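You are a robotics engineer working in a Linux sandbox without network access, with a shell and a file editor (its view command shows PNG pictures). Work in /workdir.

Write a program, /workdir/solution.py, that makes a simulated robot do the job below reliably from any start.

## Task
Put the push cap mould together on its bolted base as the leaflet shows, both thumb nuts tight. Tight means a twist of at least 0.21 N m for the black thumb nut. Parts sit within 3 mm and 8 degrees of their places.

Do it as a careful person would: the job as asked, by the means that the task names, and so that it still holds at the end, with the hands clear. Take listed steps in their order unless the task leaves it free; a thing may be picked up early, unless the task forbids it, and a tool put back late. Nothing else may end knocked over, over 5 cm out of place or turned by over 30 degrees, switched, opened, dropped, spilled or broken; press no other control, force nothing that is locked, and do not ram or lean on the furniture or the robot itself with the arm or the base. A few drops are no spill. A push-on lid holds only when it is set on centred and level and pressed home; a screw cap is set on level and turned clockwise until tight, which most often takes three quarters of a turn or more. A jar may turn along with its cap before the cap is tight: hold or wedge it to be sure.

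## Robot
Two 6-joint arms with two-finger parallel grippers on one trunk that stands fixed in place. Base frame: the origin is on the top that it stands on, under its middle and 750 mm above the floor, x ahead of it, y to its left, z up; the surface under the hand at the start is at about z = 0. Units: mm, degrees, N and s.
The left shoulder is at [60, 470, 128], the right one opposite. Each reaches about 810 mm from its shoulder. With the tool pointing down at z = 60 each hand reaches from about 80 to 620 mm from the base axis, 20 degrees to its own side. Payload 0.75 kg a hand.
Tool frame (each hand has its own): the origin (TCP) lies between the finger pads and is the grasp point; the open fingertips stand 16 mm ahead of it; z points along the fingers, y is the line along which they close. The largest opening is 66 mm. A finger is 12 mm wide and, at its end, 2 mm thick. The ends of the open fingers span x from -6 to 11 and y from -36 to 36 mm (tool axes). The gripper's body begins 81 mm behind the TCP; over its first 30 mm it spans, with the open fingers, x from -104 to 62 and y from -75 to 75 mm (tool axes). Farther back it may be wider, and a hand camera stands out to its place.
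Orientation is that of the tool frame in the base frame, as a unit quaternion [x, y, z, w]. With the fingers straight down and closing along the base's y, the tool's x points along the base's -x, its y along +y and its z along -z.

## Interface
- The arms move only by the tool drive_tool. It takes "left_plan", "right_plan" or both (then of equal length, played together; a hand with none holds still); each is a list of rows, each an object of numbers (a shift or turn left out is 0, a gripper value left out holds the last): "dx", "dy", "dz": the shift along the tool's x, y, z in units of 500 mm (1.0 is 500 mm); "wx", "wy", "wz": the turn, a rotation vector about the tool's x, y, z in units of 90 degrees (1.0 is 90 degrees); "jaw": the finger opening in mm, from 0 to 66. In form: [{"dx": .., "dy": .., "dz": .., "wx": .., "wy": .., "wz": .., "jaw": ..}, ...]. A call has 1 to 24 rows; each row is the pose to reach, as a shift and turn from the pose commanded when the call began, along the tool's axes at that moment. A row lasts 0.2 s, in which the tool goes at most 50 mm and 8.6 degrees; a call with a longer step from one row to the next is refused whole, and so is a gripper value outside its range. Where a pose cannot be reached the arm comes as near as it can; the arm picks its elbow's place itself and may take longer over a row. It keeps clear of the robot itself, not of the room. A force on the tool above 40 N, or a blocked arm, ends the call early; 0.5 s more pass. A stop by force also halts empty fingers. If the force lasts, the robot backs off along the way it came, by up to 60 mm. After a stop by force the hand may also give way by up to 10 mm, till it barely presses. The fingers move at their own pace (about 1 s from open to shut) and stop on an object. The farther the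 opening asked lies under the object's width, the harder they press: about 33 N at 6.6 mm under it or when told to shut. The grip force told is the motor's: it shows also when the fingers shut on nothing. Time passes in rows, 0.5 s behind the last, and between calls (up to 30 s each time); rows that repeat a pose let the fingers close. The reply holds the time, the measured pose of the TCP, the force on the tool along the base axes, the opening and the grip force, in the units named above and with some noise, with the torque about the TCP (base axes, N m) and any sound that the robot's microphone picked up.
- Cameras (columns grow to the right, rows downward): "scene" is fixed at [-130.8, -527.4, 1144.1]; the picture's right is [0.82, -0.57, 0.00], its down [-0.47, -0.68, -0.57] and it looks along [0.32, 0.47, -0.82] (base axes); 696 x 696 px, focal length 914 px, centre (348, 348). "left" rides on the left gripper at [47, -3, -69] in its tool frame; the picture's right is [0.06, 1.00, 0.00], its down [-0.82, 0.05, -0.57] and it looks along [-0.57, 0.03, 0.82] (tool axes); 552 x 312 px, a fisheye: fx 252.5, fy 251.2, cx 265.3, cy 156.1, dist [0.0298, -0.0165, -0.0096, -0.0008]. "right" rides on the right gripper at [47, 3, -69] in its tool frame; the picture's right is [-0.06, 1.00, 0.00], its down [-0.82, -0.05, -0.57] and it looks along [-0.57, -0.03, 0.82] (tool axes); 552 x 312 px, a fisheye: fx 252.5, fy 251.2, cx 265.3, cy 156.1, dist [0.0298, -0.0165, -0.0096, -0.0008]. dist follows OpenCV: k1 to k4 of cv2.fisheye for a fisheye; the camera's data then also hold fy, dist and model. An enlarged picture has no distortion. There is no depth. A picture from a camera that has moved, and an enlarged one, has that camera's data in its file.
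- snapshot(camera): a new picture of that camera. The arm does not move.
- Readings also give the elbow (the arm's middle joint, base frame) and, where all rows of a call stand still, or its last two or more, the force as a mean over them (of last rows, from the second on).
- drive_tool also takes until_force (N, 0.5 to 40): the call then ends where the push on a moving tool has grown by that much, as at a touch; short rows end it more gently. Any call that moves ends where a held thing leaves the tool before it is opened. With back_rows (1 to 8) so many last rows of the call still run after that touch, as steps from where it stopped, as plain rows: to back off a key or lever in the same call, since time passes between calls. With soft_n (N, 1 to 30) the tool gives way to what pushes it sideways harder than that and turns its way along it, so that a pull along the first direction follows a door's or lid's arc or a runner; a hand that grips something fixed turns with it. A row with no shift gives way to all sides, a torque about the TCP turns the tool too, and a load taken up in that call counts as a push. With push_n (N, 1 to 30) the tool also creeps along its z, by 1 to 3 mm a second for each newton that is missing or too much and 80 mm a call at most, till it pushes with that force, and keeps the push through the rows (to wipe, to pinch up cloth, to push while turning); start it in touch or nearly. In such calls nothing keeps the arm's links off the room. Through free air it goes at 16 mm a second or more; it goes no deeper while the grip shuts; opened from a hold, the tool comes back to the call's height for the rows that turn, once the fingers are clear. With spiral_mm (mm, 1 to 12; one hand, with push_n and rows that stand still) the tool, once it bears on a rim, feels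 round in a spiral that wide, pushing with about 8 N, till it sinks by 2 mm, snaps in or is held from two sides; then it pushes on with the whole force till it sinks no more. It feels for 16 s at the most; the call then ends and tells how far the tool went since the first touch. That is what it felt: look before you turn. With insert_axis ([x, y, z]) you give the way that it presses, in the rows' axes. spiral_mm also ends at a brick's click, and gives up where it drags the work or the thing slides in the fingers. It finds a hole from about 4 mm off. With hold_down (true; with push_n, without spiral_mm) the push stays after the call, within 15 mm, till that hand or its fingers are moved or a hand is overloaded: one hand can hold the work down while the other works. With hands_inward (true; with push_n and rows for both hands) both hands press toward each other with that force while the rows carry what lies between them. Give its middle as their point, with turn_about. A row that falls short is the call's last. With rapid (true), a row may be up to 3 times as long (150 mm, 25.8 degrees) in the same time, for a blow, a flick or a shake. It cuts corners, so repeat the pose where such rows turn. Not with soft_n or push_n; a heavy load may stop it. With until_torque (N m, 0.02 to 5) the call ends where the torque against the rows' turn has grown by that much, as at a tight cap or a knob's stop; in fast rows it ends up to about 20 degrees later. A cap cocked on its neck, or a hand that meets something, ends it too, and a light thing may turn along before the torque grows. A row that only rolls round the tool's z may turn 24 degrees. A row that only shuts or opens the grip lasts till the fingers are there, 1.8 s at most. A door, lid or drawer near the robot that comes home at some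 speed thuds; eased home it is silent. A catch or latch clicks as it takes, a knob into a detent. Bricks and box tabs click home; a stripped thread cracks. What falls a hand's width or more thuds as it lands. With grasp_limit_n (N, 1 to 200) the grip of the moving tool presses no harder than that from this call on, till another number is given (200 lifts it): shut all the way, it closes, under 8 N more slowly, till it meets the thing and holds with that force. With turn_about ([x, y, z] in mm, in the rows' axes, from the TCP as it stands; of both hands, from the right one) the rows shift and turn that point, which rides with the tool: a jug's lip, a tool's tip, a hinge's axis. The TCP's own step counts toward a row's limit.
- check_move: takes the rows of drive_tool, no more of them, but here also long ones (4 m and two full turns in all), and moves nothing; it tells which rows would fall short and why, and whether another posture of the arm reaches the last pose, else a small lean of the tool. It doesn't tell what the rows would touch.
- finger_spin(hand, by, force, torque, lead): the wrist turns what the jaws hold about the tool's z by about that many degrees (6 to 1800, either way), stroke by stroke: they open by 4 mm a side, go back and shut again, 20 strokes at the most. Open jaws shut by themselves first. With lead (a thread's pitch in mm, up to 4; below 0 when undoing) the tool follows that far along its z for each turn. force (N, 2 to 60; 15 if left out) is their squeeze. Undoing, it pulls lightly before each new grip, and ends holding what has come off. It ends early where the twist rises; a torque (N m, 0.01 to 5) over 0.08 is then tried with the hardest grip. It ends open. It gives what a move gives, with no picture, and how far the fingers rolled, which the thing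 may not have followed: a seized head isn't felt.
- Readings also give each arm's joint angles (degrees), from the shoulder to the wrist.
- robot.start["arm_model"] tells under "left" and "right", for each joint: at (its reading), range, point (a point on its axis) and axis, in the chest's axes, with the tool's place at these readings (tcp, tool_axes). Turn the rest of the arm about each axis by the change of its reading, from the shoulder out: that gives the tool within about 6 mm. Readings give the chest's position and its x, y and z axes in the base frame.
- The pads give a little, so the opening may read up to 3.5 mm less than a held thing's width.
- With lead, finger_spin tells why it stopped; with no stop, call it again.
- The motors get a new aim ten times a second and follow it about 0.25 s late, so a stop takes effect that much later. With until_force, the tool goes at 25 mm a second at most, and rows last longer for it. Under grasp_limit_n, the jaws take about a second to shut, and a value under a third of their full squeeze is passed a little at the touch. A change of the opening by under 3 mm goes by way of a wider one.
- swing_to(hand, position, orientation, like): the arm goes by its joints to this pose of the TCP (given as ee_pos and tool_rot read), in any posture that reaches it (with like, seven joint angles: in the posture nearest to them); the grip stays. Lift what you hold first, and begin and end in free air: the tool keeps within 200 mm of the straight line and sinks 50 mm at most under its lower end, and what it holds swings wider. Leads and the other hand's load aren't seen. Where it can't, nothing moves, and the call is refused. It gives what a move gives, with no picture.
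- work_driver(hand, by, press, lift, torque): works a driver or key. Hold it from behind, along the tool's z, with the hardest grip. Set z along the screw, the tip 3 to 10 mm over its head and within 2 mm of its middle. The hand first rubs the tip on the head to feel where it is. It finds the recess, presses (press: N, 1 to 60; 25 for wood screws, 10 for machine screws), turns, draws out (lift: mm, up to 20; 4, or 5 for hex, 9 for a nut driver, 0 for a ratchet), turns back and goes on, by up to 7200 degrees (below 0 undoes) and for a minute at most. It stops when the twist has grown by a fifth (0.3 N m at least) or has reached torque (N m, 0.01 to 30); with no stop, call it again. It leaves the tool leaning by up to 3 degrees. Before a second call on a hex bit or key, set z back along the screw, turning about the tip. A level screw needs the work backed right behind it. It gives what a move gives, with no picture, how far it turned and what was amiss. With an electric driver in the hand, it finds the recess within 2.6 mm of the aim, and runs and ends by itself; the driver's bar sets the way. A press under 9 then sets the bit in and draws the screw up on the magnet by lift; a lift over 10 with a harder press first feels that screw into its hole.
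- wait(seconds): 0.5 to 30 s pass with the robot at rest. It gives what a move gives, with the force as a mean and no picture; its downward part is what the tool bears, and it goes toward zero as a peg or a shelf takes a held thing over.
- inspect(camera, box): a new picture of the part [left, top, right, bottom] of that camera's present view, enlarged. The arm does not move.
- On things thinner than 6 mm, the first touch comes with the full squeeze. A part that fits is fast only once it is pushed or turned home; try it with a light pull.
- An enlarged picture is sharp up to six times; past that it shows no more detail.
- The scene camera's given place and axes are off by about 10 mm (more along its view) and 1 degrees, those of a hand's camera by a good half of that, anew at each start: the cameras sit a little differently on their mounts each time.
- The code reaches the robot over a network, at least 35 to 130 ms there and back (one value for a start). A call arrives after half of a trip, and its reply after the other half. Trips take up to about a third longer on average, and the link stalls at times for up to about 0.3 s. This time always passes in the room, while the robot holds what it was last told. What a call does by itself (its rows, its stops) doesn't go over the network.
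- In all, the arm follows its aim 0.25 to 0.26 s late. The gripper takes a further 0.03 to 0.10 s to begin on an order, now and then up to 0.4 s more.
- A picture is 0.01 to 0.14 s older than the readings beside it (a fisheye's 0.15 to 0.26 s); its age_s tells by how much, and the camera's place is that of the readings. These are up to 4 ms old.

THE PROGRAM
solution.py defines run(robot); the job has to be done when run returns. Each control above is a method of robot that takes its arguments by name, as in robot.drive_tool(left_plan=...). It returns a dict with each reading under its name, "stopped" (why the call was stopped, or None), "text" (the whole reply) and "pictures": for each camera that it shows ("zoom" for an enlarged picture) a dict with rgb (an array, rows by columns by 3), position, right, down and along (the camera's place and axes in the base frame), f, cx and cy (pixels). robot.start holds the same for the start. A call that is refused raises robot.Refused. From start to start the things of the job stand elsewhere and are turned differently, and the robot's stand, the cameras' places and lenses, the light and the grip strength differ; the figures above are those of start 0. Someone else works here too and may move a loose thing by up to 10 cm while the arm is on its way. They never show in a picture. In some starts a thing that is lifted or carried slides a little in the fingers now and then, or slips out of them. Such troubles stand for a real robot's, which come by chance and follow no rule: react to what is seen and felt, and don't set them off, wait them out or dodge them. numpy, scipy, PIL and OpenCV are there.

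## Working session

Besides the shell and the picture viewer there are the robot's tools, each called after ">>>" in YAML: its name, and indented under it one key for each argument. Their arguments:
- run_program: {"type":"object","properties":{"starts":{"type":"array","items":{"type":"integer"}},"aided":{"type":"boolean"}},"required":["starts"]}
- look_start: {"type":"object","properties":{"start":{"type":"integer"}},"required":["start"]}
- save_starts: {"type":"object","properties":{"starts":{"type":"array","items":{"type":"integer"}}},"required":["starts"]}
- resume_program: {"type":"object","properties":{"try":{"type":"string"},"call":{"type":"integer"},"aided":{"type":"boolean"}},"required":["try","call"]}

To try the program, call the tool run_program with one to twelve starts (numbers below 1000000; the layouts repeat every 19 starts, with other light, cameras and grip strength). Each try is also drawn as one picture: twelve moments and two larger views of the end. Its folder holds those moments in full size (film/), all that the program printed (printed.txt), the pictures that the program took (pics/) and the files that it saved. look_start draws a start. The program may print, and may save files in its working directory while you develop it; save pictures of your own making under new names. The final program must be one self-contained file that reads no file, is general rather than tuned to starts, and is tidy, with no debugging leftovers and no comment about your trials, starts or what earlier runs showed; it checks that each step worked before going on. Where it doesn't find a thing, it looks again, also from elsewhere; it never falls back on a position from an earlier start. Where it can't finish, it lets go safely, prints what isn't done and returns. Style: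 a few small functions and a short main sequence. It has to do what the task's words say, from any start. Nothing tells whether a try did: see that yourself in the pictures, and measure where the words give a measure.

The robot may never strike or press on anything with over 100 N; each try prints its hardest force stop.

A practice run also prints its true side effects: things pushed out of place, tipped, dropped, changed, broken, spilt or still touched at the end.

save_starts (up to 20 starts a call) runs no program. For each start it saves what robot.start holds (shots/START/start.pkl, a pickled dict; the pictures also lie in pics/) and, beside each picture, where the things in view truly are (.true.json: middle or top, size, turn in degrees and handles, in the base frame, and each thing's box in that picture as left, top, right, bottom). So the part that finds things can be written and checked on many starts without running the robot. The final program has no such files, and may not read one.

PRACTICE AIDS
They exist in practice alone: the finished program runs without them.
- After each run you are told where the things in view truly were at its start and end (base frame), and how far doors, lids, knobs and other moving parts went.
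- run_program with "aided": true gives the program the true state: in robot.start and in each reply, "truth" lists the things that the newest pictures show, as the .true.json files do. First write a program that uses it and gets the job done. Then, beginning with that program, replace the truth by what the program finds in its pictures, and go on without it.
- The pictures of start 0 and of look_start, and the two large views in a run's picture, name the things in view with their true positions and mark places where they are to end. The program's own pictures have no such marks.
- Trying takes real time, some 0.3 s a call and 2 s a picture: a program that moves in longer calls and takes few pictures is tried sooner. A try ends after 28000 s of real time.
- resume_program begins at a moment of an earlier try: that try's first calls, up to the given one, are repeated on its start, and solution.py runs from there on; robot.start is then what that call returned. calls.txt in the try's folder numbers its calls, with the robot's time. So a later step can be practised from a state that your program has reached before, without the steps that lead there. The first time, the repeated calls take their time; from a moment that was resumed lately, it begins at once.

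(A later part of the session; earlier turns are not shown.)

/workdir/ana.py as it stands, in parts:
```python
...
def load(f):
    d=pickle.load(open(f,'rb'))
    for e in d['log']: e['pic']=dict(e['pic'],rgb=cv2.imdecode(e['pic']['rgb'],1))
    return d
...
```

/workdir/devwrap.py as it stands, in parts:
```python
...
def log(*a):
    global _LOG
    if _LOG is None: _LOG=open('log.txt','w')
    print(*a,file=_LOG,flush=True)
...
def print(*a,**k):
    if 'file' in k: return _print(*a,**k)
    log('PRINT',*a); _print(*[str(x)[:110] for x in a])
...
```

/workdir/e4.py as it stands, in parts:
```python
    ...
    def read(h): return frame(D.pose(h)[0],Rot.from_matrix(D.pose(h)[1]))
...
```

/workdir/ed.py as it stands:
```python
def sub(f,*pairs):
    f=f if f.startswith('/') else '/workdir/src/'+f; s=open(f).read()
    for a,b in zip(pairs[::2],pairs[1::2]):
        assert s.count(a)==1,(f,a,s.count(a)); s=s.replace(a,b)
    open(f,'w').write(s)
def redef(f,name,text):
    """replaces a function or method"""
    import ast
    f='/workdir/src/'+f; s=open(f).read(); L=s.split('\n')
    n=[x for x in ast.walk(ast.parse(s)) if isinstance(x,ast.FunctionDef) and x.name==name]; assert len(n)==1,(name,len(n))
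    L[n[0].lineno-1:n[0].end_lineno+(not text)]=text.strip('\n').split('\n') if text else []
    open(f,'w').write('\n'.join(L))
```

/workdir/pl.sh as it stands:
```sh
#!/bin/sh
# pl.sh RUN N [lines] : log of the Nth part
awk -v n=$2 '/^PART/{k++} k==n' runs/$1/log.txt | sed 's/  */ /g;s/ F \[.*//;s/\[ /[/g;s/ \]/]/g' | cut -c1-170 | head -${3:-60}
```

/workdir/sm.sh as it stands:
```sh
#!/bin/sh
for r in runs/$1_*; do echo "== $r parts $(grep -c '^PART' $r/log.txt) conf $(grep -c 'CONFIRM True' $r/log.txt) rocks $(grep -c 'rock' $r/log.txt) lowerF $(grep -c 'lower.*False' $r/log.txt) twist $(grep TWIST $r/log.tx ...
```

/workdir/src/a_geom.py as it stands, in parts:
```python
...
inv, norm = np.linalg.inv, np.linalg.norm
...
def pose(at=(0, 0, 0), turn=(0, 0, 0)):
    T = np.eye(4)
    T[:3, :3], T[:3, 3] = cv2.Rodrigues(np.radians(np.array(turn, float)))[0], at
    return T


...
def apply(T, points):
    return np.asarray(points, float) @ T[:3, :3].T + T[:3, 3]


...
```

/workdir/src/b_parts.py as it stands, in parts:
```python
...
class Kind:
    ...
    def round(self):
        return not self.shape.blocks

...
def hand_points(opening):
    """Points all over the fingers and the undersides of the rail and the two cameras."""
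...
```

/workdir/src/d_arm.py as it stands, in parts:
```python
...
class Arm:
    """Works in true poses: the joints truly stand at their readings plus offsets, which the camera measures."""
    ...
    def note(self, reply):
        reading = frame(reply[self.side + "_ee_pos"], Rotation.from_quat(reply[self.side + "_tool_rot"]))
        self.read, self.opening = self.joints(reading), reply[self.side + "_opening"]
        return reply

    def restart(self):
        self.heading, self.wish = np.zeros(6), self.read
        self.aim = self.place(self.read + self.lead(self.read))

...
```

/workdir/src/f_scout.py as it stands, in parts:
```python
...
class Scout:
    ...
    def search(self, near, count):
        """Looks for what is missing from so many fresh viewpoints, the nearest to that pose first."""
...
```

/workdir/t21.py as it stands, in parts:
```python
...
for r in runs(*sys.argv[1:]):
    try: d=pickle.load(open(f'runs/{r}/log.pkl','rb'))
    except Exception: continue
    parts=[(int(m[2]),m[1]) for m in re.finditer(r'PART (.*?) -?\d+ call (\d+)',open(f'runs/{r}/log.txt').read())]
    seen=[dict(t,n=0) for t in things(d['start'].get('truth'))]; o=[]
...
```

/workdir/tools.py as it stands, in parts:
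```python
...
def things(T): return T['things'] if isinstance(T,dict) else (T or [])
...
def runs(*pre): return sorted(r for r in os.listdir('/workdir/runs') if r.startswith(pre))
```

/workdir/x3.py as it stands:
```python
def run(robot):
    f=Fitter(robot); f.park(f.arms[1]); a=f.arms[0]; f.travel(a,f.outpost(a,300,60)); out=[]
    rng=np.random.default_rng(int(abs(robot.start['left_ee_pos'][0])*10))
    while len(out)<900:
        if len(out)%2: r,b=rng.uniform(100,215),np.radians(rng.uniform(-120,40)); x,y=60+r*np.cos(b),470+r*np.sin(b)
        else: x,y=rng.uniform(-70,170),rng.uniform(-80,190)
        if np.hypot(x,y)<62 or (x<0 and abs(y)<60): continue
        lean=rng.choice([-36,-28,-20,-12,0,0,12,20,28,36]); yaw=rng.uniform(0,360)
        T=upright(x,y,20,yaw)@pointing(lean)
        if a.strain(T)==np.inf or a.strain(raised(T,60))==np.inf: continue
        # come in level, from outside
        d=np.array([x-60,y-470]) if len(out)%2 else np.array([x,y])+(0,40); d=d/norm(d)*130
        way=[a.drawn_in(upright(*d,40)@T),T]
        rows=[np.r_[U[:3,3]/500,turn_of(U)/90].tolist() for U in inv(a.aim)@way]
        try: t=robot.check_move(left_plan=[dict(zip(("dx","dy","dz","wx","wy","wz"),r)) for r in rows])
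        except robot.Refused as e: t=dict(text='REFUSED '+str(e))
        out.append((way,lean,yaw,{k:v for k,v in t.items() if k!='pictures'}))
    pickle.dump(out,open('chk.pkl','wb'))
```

```bash
cd /workdir; for s in 29 32; do grep -E "^PLAN|SETBACK" runs/027_start$s/log.txt | sed 's/  */ /g' | tail -18 | cut -c1-110; done
```

```text
PLAN red buffer [156. 361. 0.] left c0.0 lean-0 None
PLAN red buffer [303. 451. 0.] left c0.1 lean6 None
PLAN grey spacer [ 227. -272. 0.] right c0.2 lean-12 None
PLAN grey spacer [ 583. -258. 0.] right c0.2 lean-12 left c0.0 lean-0
PLAN grey spacer [120. 60. 0.] right c0.0 lean-0 left c0.0 lean-0
SETBACK #1082 part 8 there is no room to set the grey spacer down
PLAN grey spacer [ 180. -100. 0.] right c0.0 lean-0 left c0.0 lean-0
PLAN grey spacer [120. 20. 0.] right c0.0 lean-0 left c0.0 lean-0
PLAN grey spacer [60. 80. 0.] right c0.2 lean-0 left c0.0 lean-0
PLAN grey spacer [140. -80. 0.] right c0.0 lean-0 left c0.0 lean-0
PLAN grey spacer [100. 60. -0.] right c0.0 lean-0 left c0.0 lean-0
SETBACK #3979 part 8 there is no room to set the grey spacer down
PLAN grey spacer [ 180. -100. 0.] right c0.0 lean-0 left c0.0 lean-0
PLAN grey spacer [120. 20. 0.] right c0.0 lean-0 left c0.0 lean-0
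PLAN grey spacer [60. 80. 0.] right c0.2 lean-0 left c0.0 lean-0
SETBACK #5763 part 8 there is no room to set the grey spacer down
PLAN grey spacer [ 180. -100. 0.] right c0.0 lean-0 left c0.0 lean-0
PLAN grey spacer [120. 20. 0.] right c0.0 lean-0 left c0.0 lean-0
PLAN silver core plate [461. 454. 0.] left c0.0 lean-0 None
PLAN copper core [ 344. -109. 0.] right c0.7 lean-20 None
PLAN copper core [219. 21. 0.] left c0.0 lean-0 None
PLAN gold cavity plate [490. 93. 0.] left c0.4 lean-12 None
PLAN brass guide bush [ 354. -259. 0.] right c0.2 lean-12 None
PLAN brass guide bush [199. 95. 0.] left c0.0 lean-0 None
PLAN steel sprue bush [ 358. -162. 0.] right c0.0 lean-0 left c0.0 lean-0
PLAN steel sprue bush [140. 40. 0.] right c0.0 lean-0 left c0.0 lean-0
PLAN steel sprue bush [ 60. -80. 0.] right c0.0 lean-0 left c0.0 lean-0
PLAN steel sprue bush [140. 40. 0.] right c0.0 lean-0 left c0.0 lean-0
PLAN steel sprue bush [ 60. -80. 0.] right c0.0 lean-0 left c0.0 lean-0
PLAN steel sprue bush [140. 40. 0.] right c0.0 lean-0 left c0.0 lean-0
PLAN steel sprue bush [ 60. -80. 0.] right c0.0 lean-0 left c0.0 lean-0
PLAN steel sprue bush [140. 40. 0.] right c0.0 lean-0 left c0.0 lean-0
PLAN steel sprue bush [ 60. -80. 0.] right c0.0 lean-0 left c0.0 lean-0
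PLAN steel sprue bush [140. 40. -0.] right c0.0 lean-0 left c0.0 lean-0
PLAN steel sprue bush [ 60. -80. 0.] right c0.0 lean-0 left c0.0 lean-0
PLAN steel sprue bush [140. 40. 0.] right c0.0 lean-0 left c0.0 lean-0
```

```bash
cd /workdir; for s in 12 28 23 34 35 37 19; do echo == $s; grep -E "SETBACK" runs/027_start$s/log.txt | sed 's/  */ /g' | tail -n +5 | cut -c1-110; done; ./pl.sh 027_start12 17 70 | cut -c1-150
```

```text
== 12
SETBACK #3427 part 17 the black thumb nut is not where it was
== 28
== 23
== 34
== 35
SETBACK #545 part 11 stopped in row 9 (right hand): the held thing left the tool; the commanded pose is now th
== 37
== 19
PART black thumb nut 64 call 3004 real 1566 cpu 98 [0.21 0.72 0.51 0.04 0.06 0.26] [0.25 0.59 0.4 0.04 0.04 0.2]
PLAN black thumb nut [375. -71. 0.] right c0.1 lean-0 left c0.0 lean-0
 #3005 t1193 r p45 [377.7 -69.9 70.] err [-0.5 1. -2. -0.2 -0. 0.4]
 #3006 look f981 | grey spacer [305.0, -14.0, 38.0] y-131.0 t0 | brass guide [305.0, -14.0, 92.0] y31.0 t0
 fit 0.58 [374.8 -72.5 -1.5] d [0.27 -0.02 -1.49 -0.08 0.87 0.16]
 #3007 t1195 r p15 [378.2 -72.7 35.5] err [0.1 -0.2 -0. 0. 0.2 -0.3]
 #3008 t1196 r p8 [378.5 -72.6 18.6] err [0.4 -0.1 0.2 -0.1 0.2 -0.2]
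 #3009 t1198 r p7 [378.4 -72.8 17.6] err [0.2 -0.3 0.9 -0.2 -0. 0.]
 crept [0.25 -0.33 1.2] [-0.34 0.28 -0.23]
 #3010 jaws 0 -> 26.3 32.6 [378.3 -71.5 17.4]
 #3011 t1201 r p12 [374.7 -73.6 24.3] err [-0. -0. -3.2 0. 0. 0.1]
 #3072 t1209 r p45 [197.7 37.6 73.1] err [-2.4 -2.4 3.1 0. -0.1 0.1]
 #3073 look f426
 hold 0.82 [-0.19 1.02 2.13 0.09 -0.13 0.]
 #3074 t1211 r p15 [200.6 39.4 5.5] err [0.5 -0.5 -1.5 -0.2 -0.1 0.2]
 #3075 t1213 r p7 [200.2 39. 0.3] err [-0.3 -0.4 2.8 0. 0.1 -0.1]
 #3076 t1214 r p7 [200.3 39.1 0.2] err [-0.2 -0.3 4.9 0.1 0. -0.1]
 #3077 t1216 r p7 [200.9 43.6 21.4] err [0.3 1. 1.1 0.5 0.1 0.]
 #3078 jaws 42 -> 42.3 0.1 [201. 43.6 21.6]
 #3079 t1218 r p15 [201.2 44.4 52.] err [0.3 0.8 0.4 -0.1 -0.1 -0.1]
PLAN black thumb nut [200. 40. 0.] left c0.9 lean20 None
 #3214 t1230 r p45 [314.3 -445.2 273.3] err [5.3 3. 3.3 0.2 -0.6 0.3]
 #3216 t1236 l p45 [177.7 24.2 65.9] err [-4.4 1.8 -2.5 0.2 0.2 -0.]
 #3217 look f997
 fit 0.79 [200.2 39. -1.1] d [-0.16 0.38 -1.11 -0.02 0.05 0.]
 #3218 t1238 l p15 [197.9 34.6 35.8] err [2.3 0.2 0.2 0.1 0.2 0.1]
 #3219 t1239 l p15 [197.9 35. 35.3] err [2.3 0.6 -0.3 0.1 0.1 0.1]
 #3220 t1240 l p15 [195.7 35. 34.4] err [0.1 0.5 -1.2 0. -0.1 0.3]
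 #3221 t1242 l p8 [195. 35.1 19.2] err [-0.5 0.6 0.6 0.1 -0.2 -0.3]
 #3222 t1243 l p7 [195.3 33.5 18.] err [-0.1 -1.1 1. -0.4 -0.1 -0.2]
 crept [-0.15 -1.03 1.36] [-0.34 -0.41 -0.45]
 #3223 jaws 0 -> 27.1 32.9 [194.9 34. 17.8]
 #3224 t1246 l p12 [200.4 37. 29.2] err [-0.4 -2.4 1.5 -0.5 0. -0.2]
 #3225 drive_tool TEXT heard: thud stopped in row 10 (left hand): the held thing left the tool; the commanded pose is now the measured one
SETBACK #3225 part 17 stopped in row 10 (left hand): the held thing left the tool; the commanded pose is now the measured one
 #3226 jaws 16.0 -> 15.9 0.1 [239. 54.2 155.3]
 #3227 t1251 l p10 [238.9 54.4 155.5] err [-0.1 0.2 0.2 0. 0. -0.1]
 #3228 t1253 l p45 [190.3 72.7 218.5] err [0.5 2.1 -1.5 0.6 0.1 -0.5]
 #3229 look f450
STOCK 1 [] thumb nut [144. 47.] 0.47;
PLAN black thumb nut [144. 47. 0.] left c0.0 lean-0 None
 #3280 t1259 l p45 [142.8 45.3 70.6] err [-2.4 0.9 -1.4 0.2 0.1 0.3]
 #3281 look f992
 fit 0.48 [143.1 48.3 2.1] d [-0.23 1.96 2.06 -0.2 -0.43 0.08]
 #3282 t1260 l p15 [144.7 45.5 39.1] err [0.9 0. 0. -0. 0. 0.]
 #3283 t1262 l p8 [144.6 45.3 20.8] err [0.8 -0.1 -1.3 -0. -0. -0.]
 crept [0.81 -0.12 0.72] [-0.03 -0.03 -0.01]
 #3284 jaws 0 -> 26.6 32.8 [144.3 45.9 19.4]
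 #3285 t1265 l p12 [142.4 46.5 34.9] err [-0.1 -1.2 2.2 -0.3 -0.2 -0.1]
 #3286 t1268 l p45 [304.3 111.2 139.3] err [-1.5 -1.3 -1.2 0.3 0. -0.4]
 #3287 look f428
 hold 0.56 [-7.11 0.41 9.12 -0.05 15.05 0.01]
 mould [0.12 -0.34 -0.14 0.27 -0.03 -0.14] doff [0.11 -0.16 0.24 -0.14 -0.14 -0.01]
 #3288 t1273 l p15 [306.7 114. 131.] err [0.9 1.5 0.6 0.1 0.3 0.3]
 #3289 t1274 l p15 [306.1 113.4 130.6] err [0.2 1. 0. -0.2 0. 0.1]
 #3290 t1275 l p7 [306.8 113.2 121.9] err [0.9 0.2 -3.4 0.6 0. -0.2]
 #3291 t1277 l p7 [305.4 112.5 122.] err [-0.6 -0.2 0. -0. 0.2 -0.1]
 crept [-0.48 0.01 -2.54] [0.61 0.83 -0.06]
 #3292 t1278 l p7 [305.7 112.2 117.4] err [-0. -0.2 0.4 -0.1 -0.1 -0.2]
 lower 10 True [-0.14 -0.22 -5.11] [1.01 0.99 -0.22]
 #3293 t1280 l p7 [306.4 111.9 113.7] err [0.5 -0.3 5.2 -0.6 -0.6 -0.1]
 lower 0 True [0.51 -0.55 1.23] [1.39 1.16 -0.2]
 #3294 look f428
 hold 0.53 [0.04 -0.1 -0.04 -0.46 0.06 0.12]
 #3295 t1283 l p7 [302.7 118.9 141.5] err [0.7 -0.9 3.7 -0.5 -0.3 -0.2]
 #3296 jaws 42 -> 41.7 0.2 [302.9 119.7 142.3]
 #3297 t1286 l p15 [302.9 118.8 192.2] err [-0. -0.8 4.8 -0.7 -0.5 -0.1]
 #3298 look f838
 fit 0.05 [306. 112.6 112.4] d [0.08 0.14 -0.09 0.07 0.19 -0.]
 fit 0.09 [305.9 114.5 110.7] d [0.26 -0.25 -0.78 0.41 0.25 0.]
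```

```bash
cd /workdir; cat > t26.py <<'EOF'
# slips: where did they happen and where did the part land
import sys,re
from tools import *
for r in runs(*sys.argv[1:]):
    try: L=open(f'runs/{r}/log.txt').read().split('\n'); d=pickle.load(open(f'runs/{r}/log.pkl','rb'))
    except: continue
    C=d['calls']
    for i,l in enumerate(L):
        if 'TEXT' in l and 'left the tool' in l:
            n=int(re.search(r'#(\d+)',l)[1]); name,kw,e=C[n-1]; h='left' if 'left_plan' in kw else 'right'
            part=[x for x in L[:i] if x.startswith('PLAN')][-1]; kind=part[5:part.index('[')-1] if '[' in part else part
            g=max(int(re.search(r'#(\d+)',x)[1]) for x in L[:i] if 'jaws 0' in x); eg=C[g-1][2]
            seen=[]
            for nm,k,x in C[n:]:
                if nm=='inspect':
                    seen=[(t['centre'],t['tilt']) for t in things(x.get('truth')) if t['name']==kind and norm(np.subtract(t['centre'],e[h+'_ee_pos'])[:2])<250]
                    if seen: break
            print(r[:3],r[9:],n,kind[-12:],'dt %.1f'%(e['time_s']-eg['time_s']),'from',np.round(eg[h+'_ee_pos']),'at',np.round(e[h+'_ee_pos']),'thud'*('thud' in l),seen)
EOF
python3 t26.py 022 023 027
```

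```text
023 18 249 grey spacer dt 2.2 from [ 408. -224.   42.] at [ 406. -226.   70.]  [([403.0, -229.0, 22.0], 0), ([382.0, -53.0, 22.0], 0)]
023 18 567 ck thumb nut dt 108.6 from [211. -37.  15.] at [ 316. -119.  128.]  []
023 18 582 ck thumb nut dt 130.5 from [211. -37.  15.] at [ 300. -108.  120.]  []
023 18 598 ck thumb nut dt 150.6 from [211. -37.  15.] at [ 317. -118.  129.]  []
023 18 613 ck thumb nut dt 169.8 from [211. -37.  15.] at [ 306. -113.  119.]  []
023 18 646 ck thumb nut dt 211.0 from [211. -37.  15.] at [ 315. -119.  127.]  []
023 18 661 ck thumb nut dt 230.9 from [211. -37.  15.] at [ 302. -127.  124.]  []
023 18 708 ck thumb nut dt 291.9 from [211. -37.  15.] at [ 306. -113.  122.]  []
023 18 725 ck thumb nut dt 313.5 from [211. -37.  15.] at [ 304. -110.  125.]  []
023 2 567 ck thumb nut dt 142.8 from [419.  40.  13.] at [318. -10. 118.]  []
023 2 600 ck thumb nut dt 183.4 from [419.  40.  13.] at [300. -18. 128.]  []
027 12 322 tainer plate dt 8.0 from [400. 242.  15.] at [184.  81. 157.] thud [([177.0, 81.0, 5.0], 0)]
027 12 2683 grey spacer dt 2.3 from [199.  43.  41.] at [199.  42.  72.]  [([305.0, -14.0, 38.0], 0), ([198.0, 38.0, 22.0], 0)]
027 12 3225 ck thumb nut dt 4.2 from [197.  33.  19.] at [242.  55. 156.] thud [([305.0, -14.0, 112.0], 0)]
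027 23 2175 r core plate dt 8.4 from [200. 320.  18.] at [204. 320. 104.]  [([200.0, 324.0, 8.0], 0)]
027 34 147 ejector pin dt 2.2 from [ 481. -152.   65.] at [ 480. -153.   92.]  [([480.0, -150.0, 39.0], 0), ([305.0, 22.0, 57.0], 0)]
027 35 394 grey spacer dt 2.8 from [ 312. -277.   42.] at [ 312. -279.   75.]  [([310.0, -284.0, 22.0], 0)]
027 35 545 copper core dt 4.3 from [  21. -182.   29.] at [ 94. -63. 186.]  [([255.0, -28.0, 80.0], 0), ([27.0, -191.0, 11.0], 0)]
027 37 426 tainer plate dt 8.0 from [140.  12.  22.] at [201.  73. 168.]  [([145.0, 18.0, 5.0], 0)]
```

```bash
cd /workdir; cat > t27.py <<'EOF'
# collect check_move samples
from tools import *
out=[]
for r in runs('027'):
    d=pickle.load(open(f'runs/{r}/log.pkl','rb'))
    class R: start=d['start']
    A={h:Arm(R,h) for h in('left','right')}; op={}
    for name,kw,e in d['calls']:
        h='left' if 'left_plan' in kw else 'right' if 'right_plan' in kw else None
        if not h: continue
        a=A[h]; x=np.array([kw[h+'_plan'][-1].get(k,0) for k in("dx","dy","dz","wx","wy","wz")]); T=a.aim@pose(x[:3]*500,x[3:]*90)
        if name=='check_move': out.append((h,T,"no clear posture" not in e['text'],"row 2: the arm would meet" not in e['text'],a.opening,r))
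        else:
            a.note(e); a.aim=T
            if e['stopped'] or 'out of reach' in e['text']: a.restart()
pickle.dump(out,open('data/guard.pkl','wb')); print(len(out),sum(o[2] and o[3] for o in out),sum(o[2] for o in out),sum(o[3] for o in out))
for o in out[::700]: print(o[0][0],o[1][:3,3].round(),o[1][:3,0].round(1),o[1][:3,2].round(1),o[2:5])
EOF
python3 t27.py
```

```text
31111 4862 4936 29988
l [113. 327.  18.] [-0.5 -0.8 -0.2] [ 0.1  0.2 -1. ] (False, False, 65.9)
r [74. 66. 57.] [-0. -1. -0.] [-0.  0. -1.] (True, True, 24.4)
l [160.  35.  51.] [0.3 1.  0. ] [ 0.1 -0.  -1. ] (False, True, 33.2)
l [103.  57.  49.] [-0.9 -0.3 -0. ] [ 0. -0. -1.] (False, False, 33.2)
l [200. -30.  40.] [-0.8  0.5 -0. ] [-0.  -0.1 -1. ] (False, True, 66.0)
l [109.  56.  41.] [ 0.8 -0.5  0.3] [ 0.3 -0.2 -0.9] (False, True, 66.1)
l [ 34. -82.  51.] [-0.8  0.4 -0.5] [ 0.4 -0.3 -0.9] (False, True, 66.1)
l [198. -31.  50.] [ 0.   1.  -0.1] [-0.  -0.1 -1. ] (False, True, 66.1)
l [114.  49.  43.] [ 0.8  0.6 -0. ] [-0.  -0.1 -1. ] (False, True, 66.1)
l [201.  54.  50.] [-0.1 -0.9  0.5] [ 0.  -0.5 -0.9] (False, True, 66.1)
l [107.  56.  51.] [ 0.6 -0.7 -0.3] [-0.2  0.2 -1. ] (False, True, 33.7)
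l [206. 347.  20.] [0.  0.9 0.3] [ 0.1  0.3 -0.9] (True, True, 65.9)
r [198.  36. 113.] [-0.3 -1.  -0.1] [ 0.   0.1 -1. ] (True, True, 21.3)
r [157. -34.  89.] [ 0.8 -0.4 -0.4] [-0.4  0.2 -0.9] (False, True, 65.9)
r [158. -32.  68.] [ 0.8  0.5 -0.2] [-0.1 -0.1 -1. ] (False, True, 21.9)
l [  12. -198.   77.] [ 0.2  0.7 -0.6] [-0.2 -0.6 -0.8] (True, True, 33.8)
r [-88.  42.  43.] [-0.4 -0.9 -0. ] [ 0.  0. -1.] (False, True, 21.0)
r [156.  -7. 103.] [-0.1  0.9  0.3] [ 0.   0.3 -0.9] (True, True, 36.0)
l [118.  50.  58.] [-0.8  0.5  0.4] [-0.3  0.1 -0.9] (False, True, 33.3)
l [179. -93.  62.] [ 0.  -0.9  0.4] [-0.1 -0.4 -0.9] (False, True, 33.3)
r [119. -80.  51.] [-0.2 -1.  -0. ] [-0.  0. -1.] (True, True, 23.7)
l [ 96. -76.  62.] [-0.3 -1.   0.1] [-0.1 -0.  -1. ] (False, True, 33.3)
l [88. 59. 50.] [1.  0.3 0.1] [ 0.1  0.  -1. ] (False, True, 33.3)
l [177. -96.  65.] [-0.2 -1.   0.2] [-0.1 -0.2 -1. ] (False, True, 33.3)
l [71. 77. 51.] [ 1.   0.  -0.1] [-0.1 -0.  -1. ] (False, True, 33.3)
l [71. 77. 51.] [ 1.   0.3 -0.1] [-0.1 -0.  -1. ] (False, True, 33.3)
r [123.  21.  63.] [-0.7 -0.6  0.3] [-0.3 -0.2 -0.9] (True, True, 38.8)
l [120.  54.  48.] [-0.1  1.  -0. ] [ 0. -0. -1.] (True, True, 33.5)
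l [123.  24.  46.] [-0.8 -0.5  0.3] [-0.2 -0.2 -0.9] (False, True, 33.5)
l [ 83. -81.  57.] [-0.9  0.4 -0.1] [ 0.1 -0.  -1. ] (False, True, 33.5)
l [158.  59.  24.] [ 0.5 -0.9  0. ] [ 0. -0. -1.] (False, True, 37.9)
l [103.  57.  24.] [-0.9 -0.3 -0. ] [ 0. -0. -1.] (False, True, 37.9)
l [134. -24.  47.] [-1.  -0.1  0. ] [-0. -0. -1.] (False, True, 37.6)
l [131.  12.  45.] [-0.1  1.  -0. ] [-0. -0. -1.] (True, True, 37.6)
l [154. -24.  47.] [-1.  -0.3  0. ] [-0. -0. -1.] (False, True, 37.6)
l [93. 37. 43.] [-0.6 -0.8  0. ] [-0. -0. -1.] (False, False, 37.6)
l [ 90. -46.  48.] [ 0.3  0.9 -0.1] [-0. -0. -1.] (False, True, 37.6)
l [ 88. -45.  48.] [ 0.8  0.6 -0.1] [-0. -0. -1.] (False, True, 37.6)
l [132.  18.  44.] [-0.1 -1.   0. ] [-0. -0. -1.] (False, True, 37.6)
l [109. -21.  47.] [ 0.6 -0.8  0. ] [-0. -0. -1.] (False, True, 37.6)
l [113. -22.  47.] [-0.8 -0.6  0.1] [-0. -0. -1.] (False, True, 37.6)
l [ 88. -24.  47.] [ 1.   0.2 -0. ] [-0. -0. -1.] (False, True, 37.6)
l [108. -23.  47.] [ 1.  -0.1 -0. ] [-0. -0. -1.] (False, True, 37.6)
r [190.  46.  60.] [ 0.8 -0.5  0.4] [ 0.3 -0.2 -0.9] (True, True, 37.6)
l [ 148. -100.   39.] [ 0.8 -0.5  0.2] [ 0.2 -0.1 -1. ] (True, True, 66.2)
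```

```bash
cd /workdir; cat > /tmp/t.py <<'EOF'
import pickle,re,collections
c=collections.Counter(); ex={}
for s in (29,28,12):
    d=pickle.load(open(f'/workdir/runs/027_start{s}/log.pkl','rb'))
    for n,k,e in d['calls']:
        if n=='check_move':
            t=' '.join(l for l in e['text'].split('\n') if not l.startswith(('left_','right_','chest','time_s')) and 'joints allow' not in l)
            t=re.sub(r'left|right','H',re.sub(r'(?<!row )(?<![\d.])-?\d+(\.\d+)?','N',t)); c[t]+=1; ex[t]=list(e.keys())
for t,n in c.most_common(12): print(n,t[:480])
print(ex[t])
EOF
python3 /tmp/t.py
```

```text
6159 H hand would fall short: row 1, N (row 1: the arm would meet the other arm; short by N mm and N degrees; no clear posture reaches the last pose from here; it does with the tool turned by [N, N, N] degrees about the base axes)
1759 H hand would fall short: row 1, N (row 1: the arm would meet the other arm; short by N mm and N degrees; no clear posture reaches the last pose from here)
1617 every row is in reach
1010 H hand would fall short: row 1, N (row 1: joint N at its end (N is at the shoulder); short by N mm and N degrees; no clear posture reaches the last pose from here; it does with the tool turned by [N, N, N] degrees about the base axes)
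548 H hand would fall short: row 1, N (row 1: the arm would meet the robot's body; short by N mm and N degrees; no clear posture reaches the last pose from here; it does with the tool turned by [N, N, N] degrees about the base axes)
317 H hand would fall short: row 1, N (row 1: joint N at its end (N is at the shoulder); short by N mm and N degrees; no clear posture reaches the last pose from here)
204 H hand would fall short: row 2 (row 2: the arm would meet the other arm; short by N mm and N degrees; no clear posture reaches the last pose from here; it does with the tool turned by [N, N, N] degrees about the base axes)
163 H hand would fall short: row 1, N (row 1: the arm would meet the robot's body; short by N mm and N degrees; another posture of the arm reaches the last pose)
162 H hand would fall short: row 1, N (row 1: the arm would meet the other arm; short by N mm and N degrees; another posture of the arm reaches the last pose)
106 H hand would fall short: row 2 (row 2: the arm would meet the robot's body; short by N mm and N degrees; no clear posture reaches the last pose from here)
105 H hand would fall short: row 1, N (row 1: the arm would meet the robot's body; short by N mm and N degrees; no clear posture reaches the last pose from here)
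94 H hand would fall short: row 2 (row 2: the arm would meet the robot's body; short by N mm and N degrees; no clear posture reaches the last pose from here; it does with the tool turned by [N, N, N] degrees about the base axes)
['stopped', 'text', 'left hand would fall short', 'truth']
```

```bash
cd /workdir; python3 - <<'EOF'
from ed import *
sub('/workdir/t27.py','''"no clear posture" not in e['text'],"row 2: the arm would meet" not in e['text'],a.opening,r''','''"every row is in reach" in e['text'],(lambda m:float(m[1]) if m else 0)(re.search(r"row 2: the arm would meet the robot's body; short by ([\\d.]+)",e['text'])),a.opening,r''',"from tools import *","from tools import *\nimport re","runs('027')","runs('026','027')","for o in out[::700]","for o in out[:0]")
EOF
python3 t27.py; cat > t28.py <<'EOF'
from tools import *
D=[o for o in pickle.load(open('data/guard.pkl','rb')) if o[2] or o[3]]
U={}
for o in D: U[(o[0],*(o[1][:3,3]/4).round(),*(o[1][:3,:3].ravel()*10).round())]=o
D=list(U.values())
boom=[o for o in D if norm(o[1][:2,3])<230]; sh=[o for o in D if norm(o[1][:2,3])>=230]
print(len(boom),sum(o[2] for o in boom),len(sh),sum(o[2] for o in sh))
def dboom(P):
    z=P[:,2]; ax=np.where(z>100,-.34*(z-100),0); tube=np.hypot((P[:,0]-ax)*.95,P[:,1])-20
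    r=np.hypot(P[:,0],P[:,1]); disc=np.hypot((r-45).clip(0),(z-50).clip(0))
    return np.minimum(tube,disc)
def dsh(P):
    r=np.hypot(P[:,0]-60,abs(P[:,1])-470); return r-68
for name,S,f in (('boom',boom,dboom),('sh',sh,dsh)):
    R=[]
    for h,T,ok,short,op,r in S:
        H=hand_points(40); d=f(apply(T,H)); R.append((ok,d.min(),*H[d.argmin()],*apply(T,H)[d.argmin()],short))
    R=np.array(R)
    for lo in range(-10,70,5):
        m=(R[:,1]>=lo)&(R[:,1]<lo+5); print(name,lo,int(R[m,0].sum()),int((1-R[m,0]).sum()),end=' | ')
    print(); B=R[R[:,0]==0]; print(B[np.argsort(-B[:,1])[:30:4],1:].round())
EOF
python3 t28.py
```

```text
31459 0 4395 16570.0
3229 3047 313 216
boom -10 4 13 | boom -5 5 14 | boom 0 25 35 | boom 5 63 13 | boom 10 124 2 | boom 15 180 0 | boom 20 209 0 | boom 25 253 1 | boom 30 214 0 | boom 35 113 0 | boom 40 123 1 | boom 45 163 1 | boom 50 123 1 | boom 55 92 0 | boom 60 126 1 | boom 65 162 0 | 
[[  60.   62.  -15. -108.   -5.  -80.  120.   14.]
 [  27.  -38.  -75. -108.   42.  -25.   98.   61.]
 [   9.   13.   33.   -9.   43.   33.   50.   31.]
 [   8.  -10.  -32.   -8.   45.   28.   51.   28.]
 [   6.    8.  -21.   16.   51.   -1.   32.   20.]
 [   5.  -14.  -37.  -18.   19.   46.   52.   17.]
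 [   4.   62.  -15.  -60.   17.   16.  106.   31.]
 [   3.   16.  -41.  -26.   35.   33.   49.   16.]]
sh -10 1 9 | sh -5 0 3 | sh 0 0 9 | sh 5 2 10 | sh 10 1 7 | sh 15 4 17 | sh 20 7 12 | sh 25 9 6 | sh 30 6 9 | sh 35 16 1 | sh 40 15 5 | sh 45 19 0 | sh 50 12 0 | sh 55 16 0 | sh 60 12 0 | sh 65 21 0 | 
[[  43.   30.  -72.  -81.   49.  359.   99.   76.]
 [  41.   30.  -75.  -84.  123.  381.  105.   23.]
 [  33.  -38.   72.  -81.   55.  369.  108.   81.]
 [  30.   30.  -75.  -84.   52.  372.  105.   78.]
 [  28.   62.  -12.  -57.  156.  460.   90.   87.]
 [  26.   30.  -75. -108.  123.  400.  107.    4.]
 [  22.  -38.   75.  -84.   68.  380.  113.   83.]
 [  21.   62.  -15. -108.  149.  462.  120.    4.]]
```

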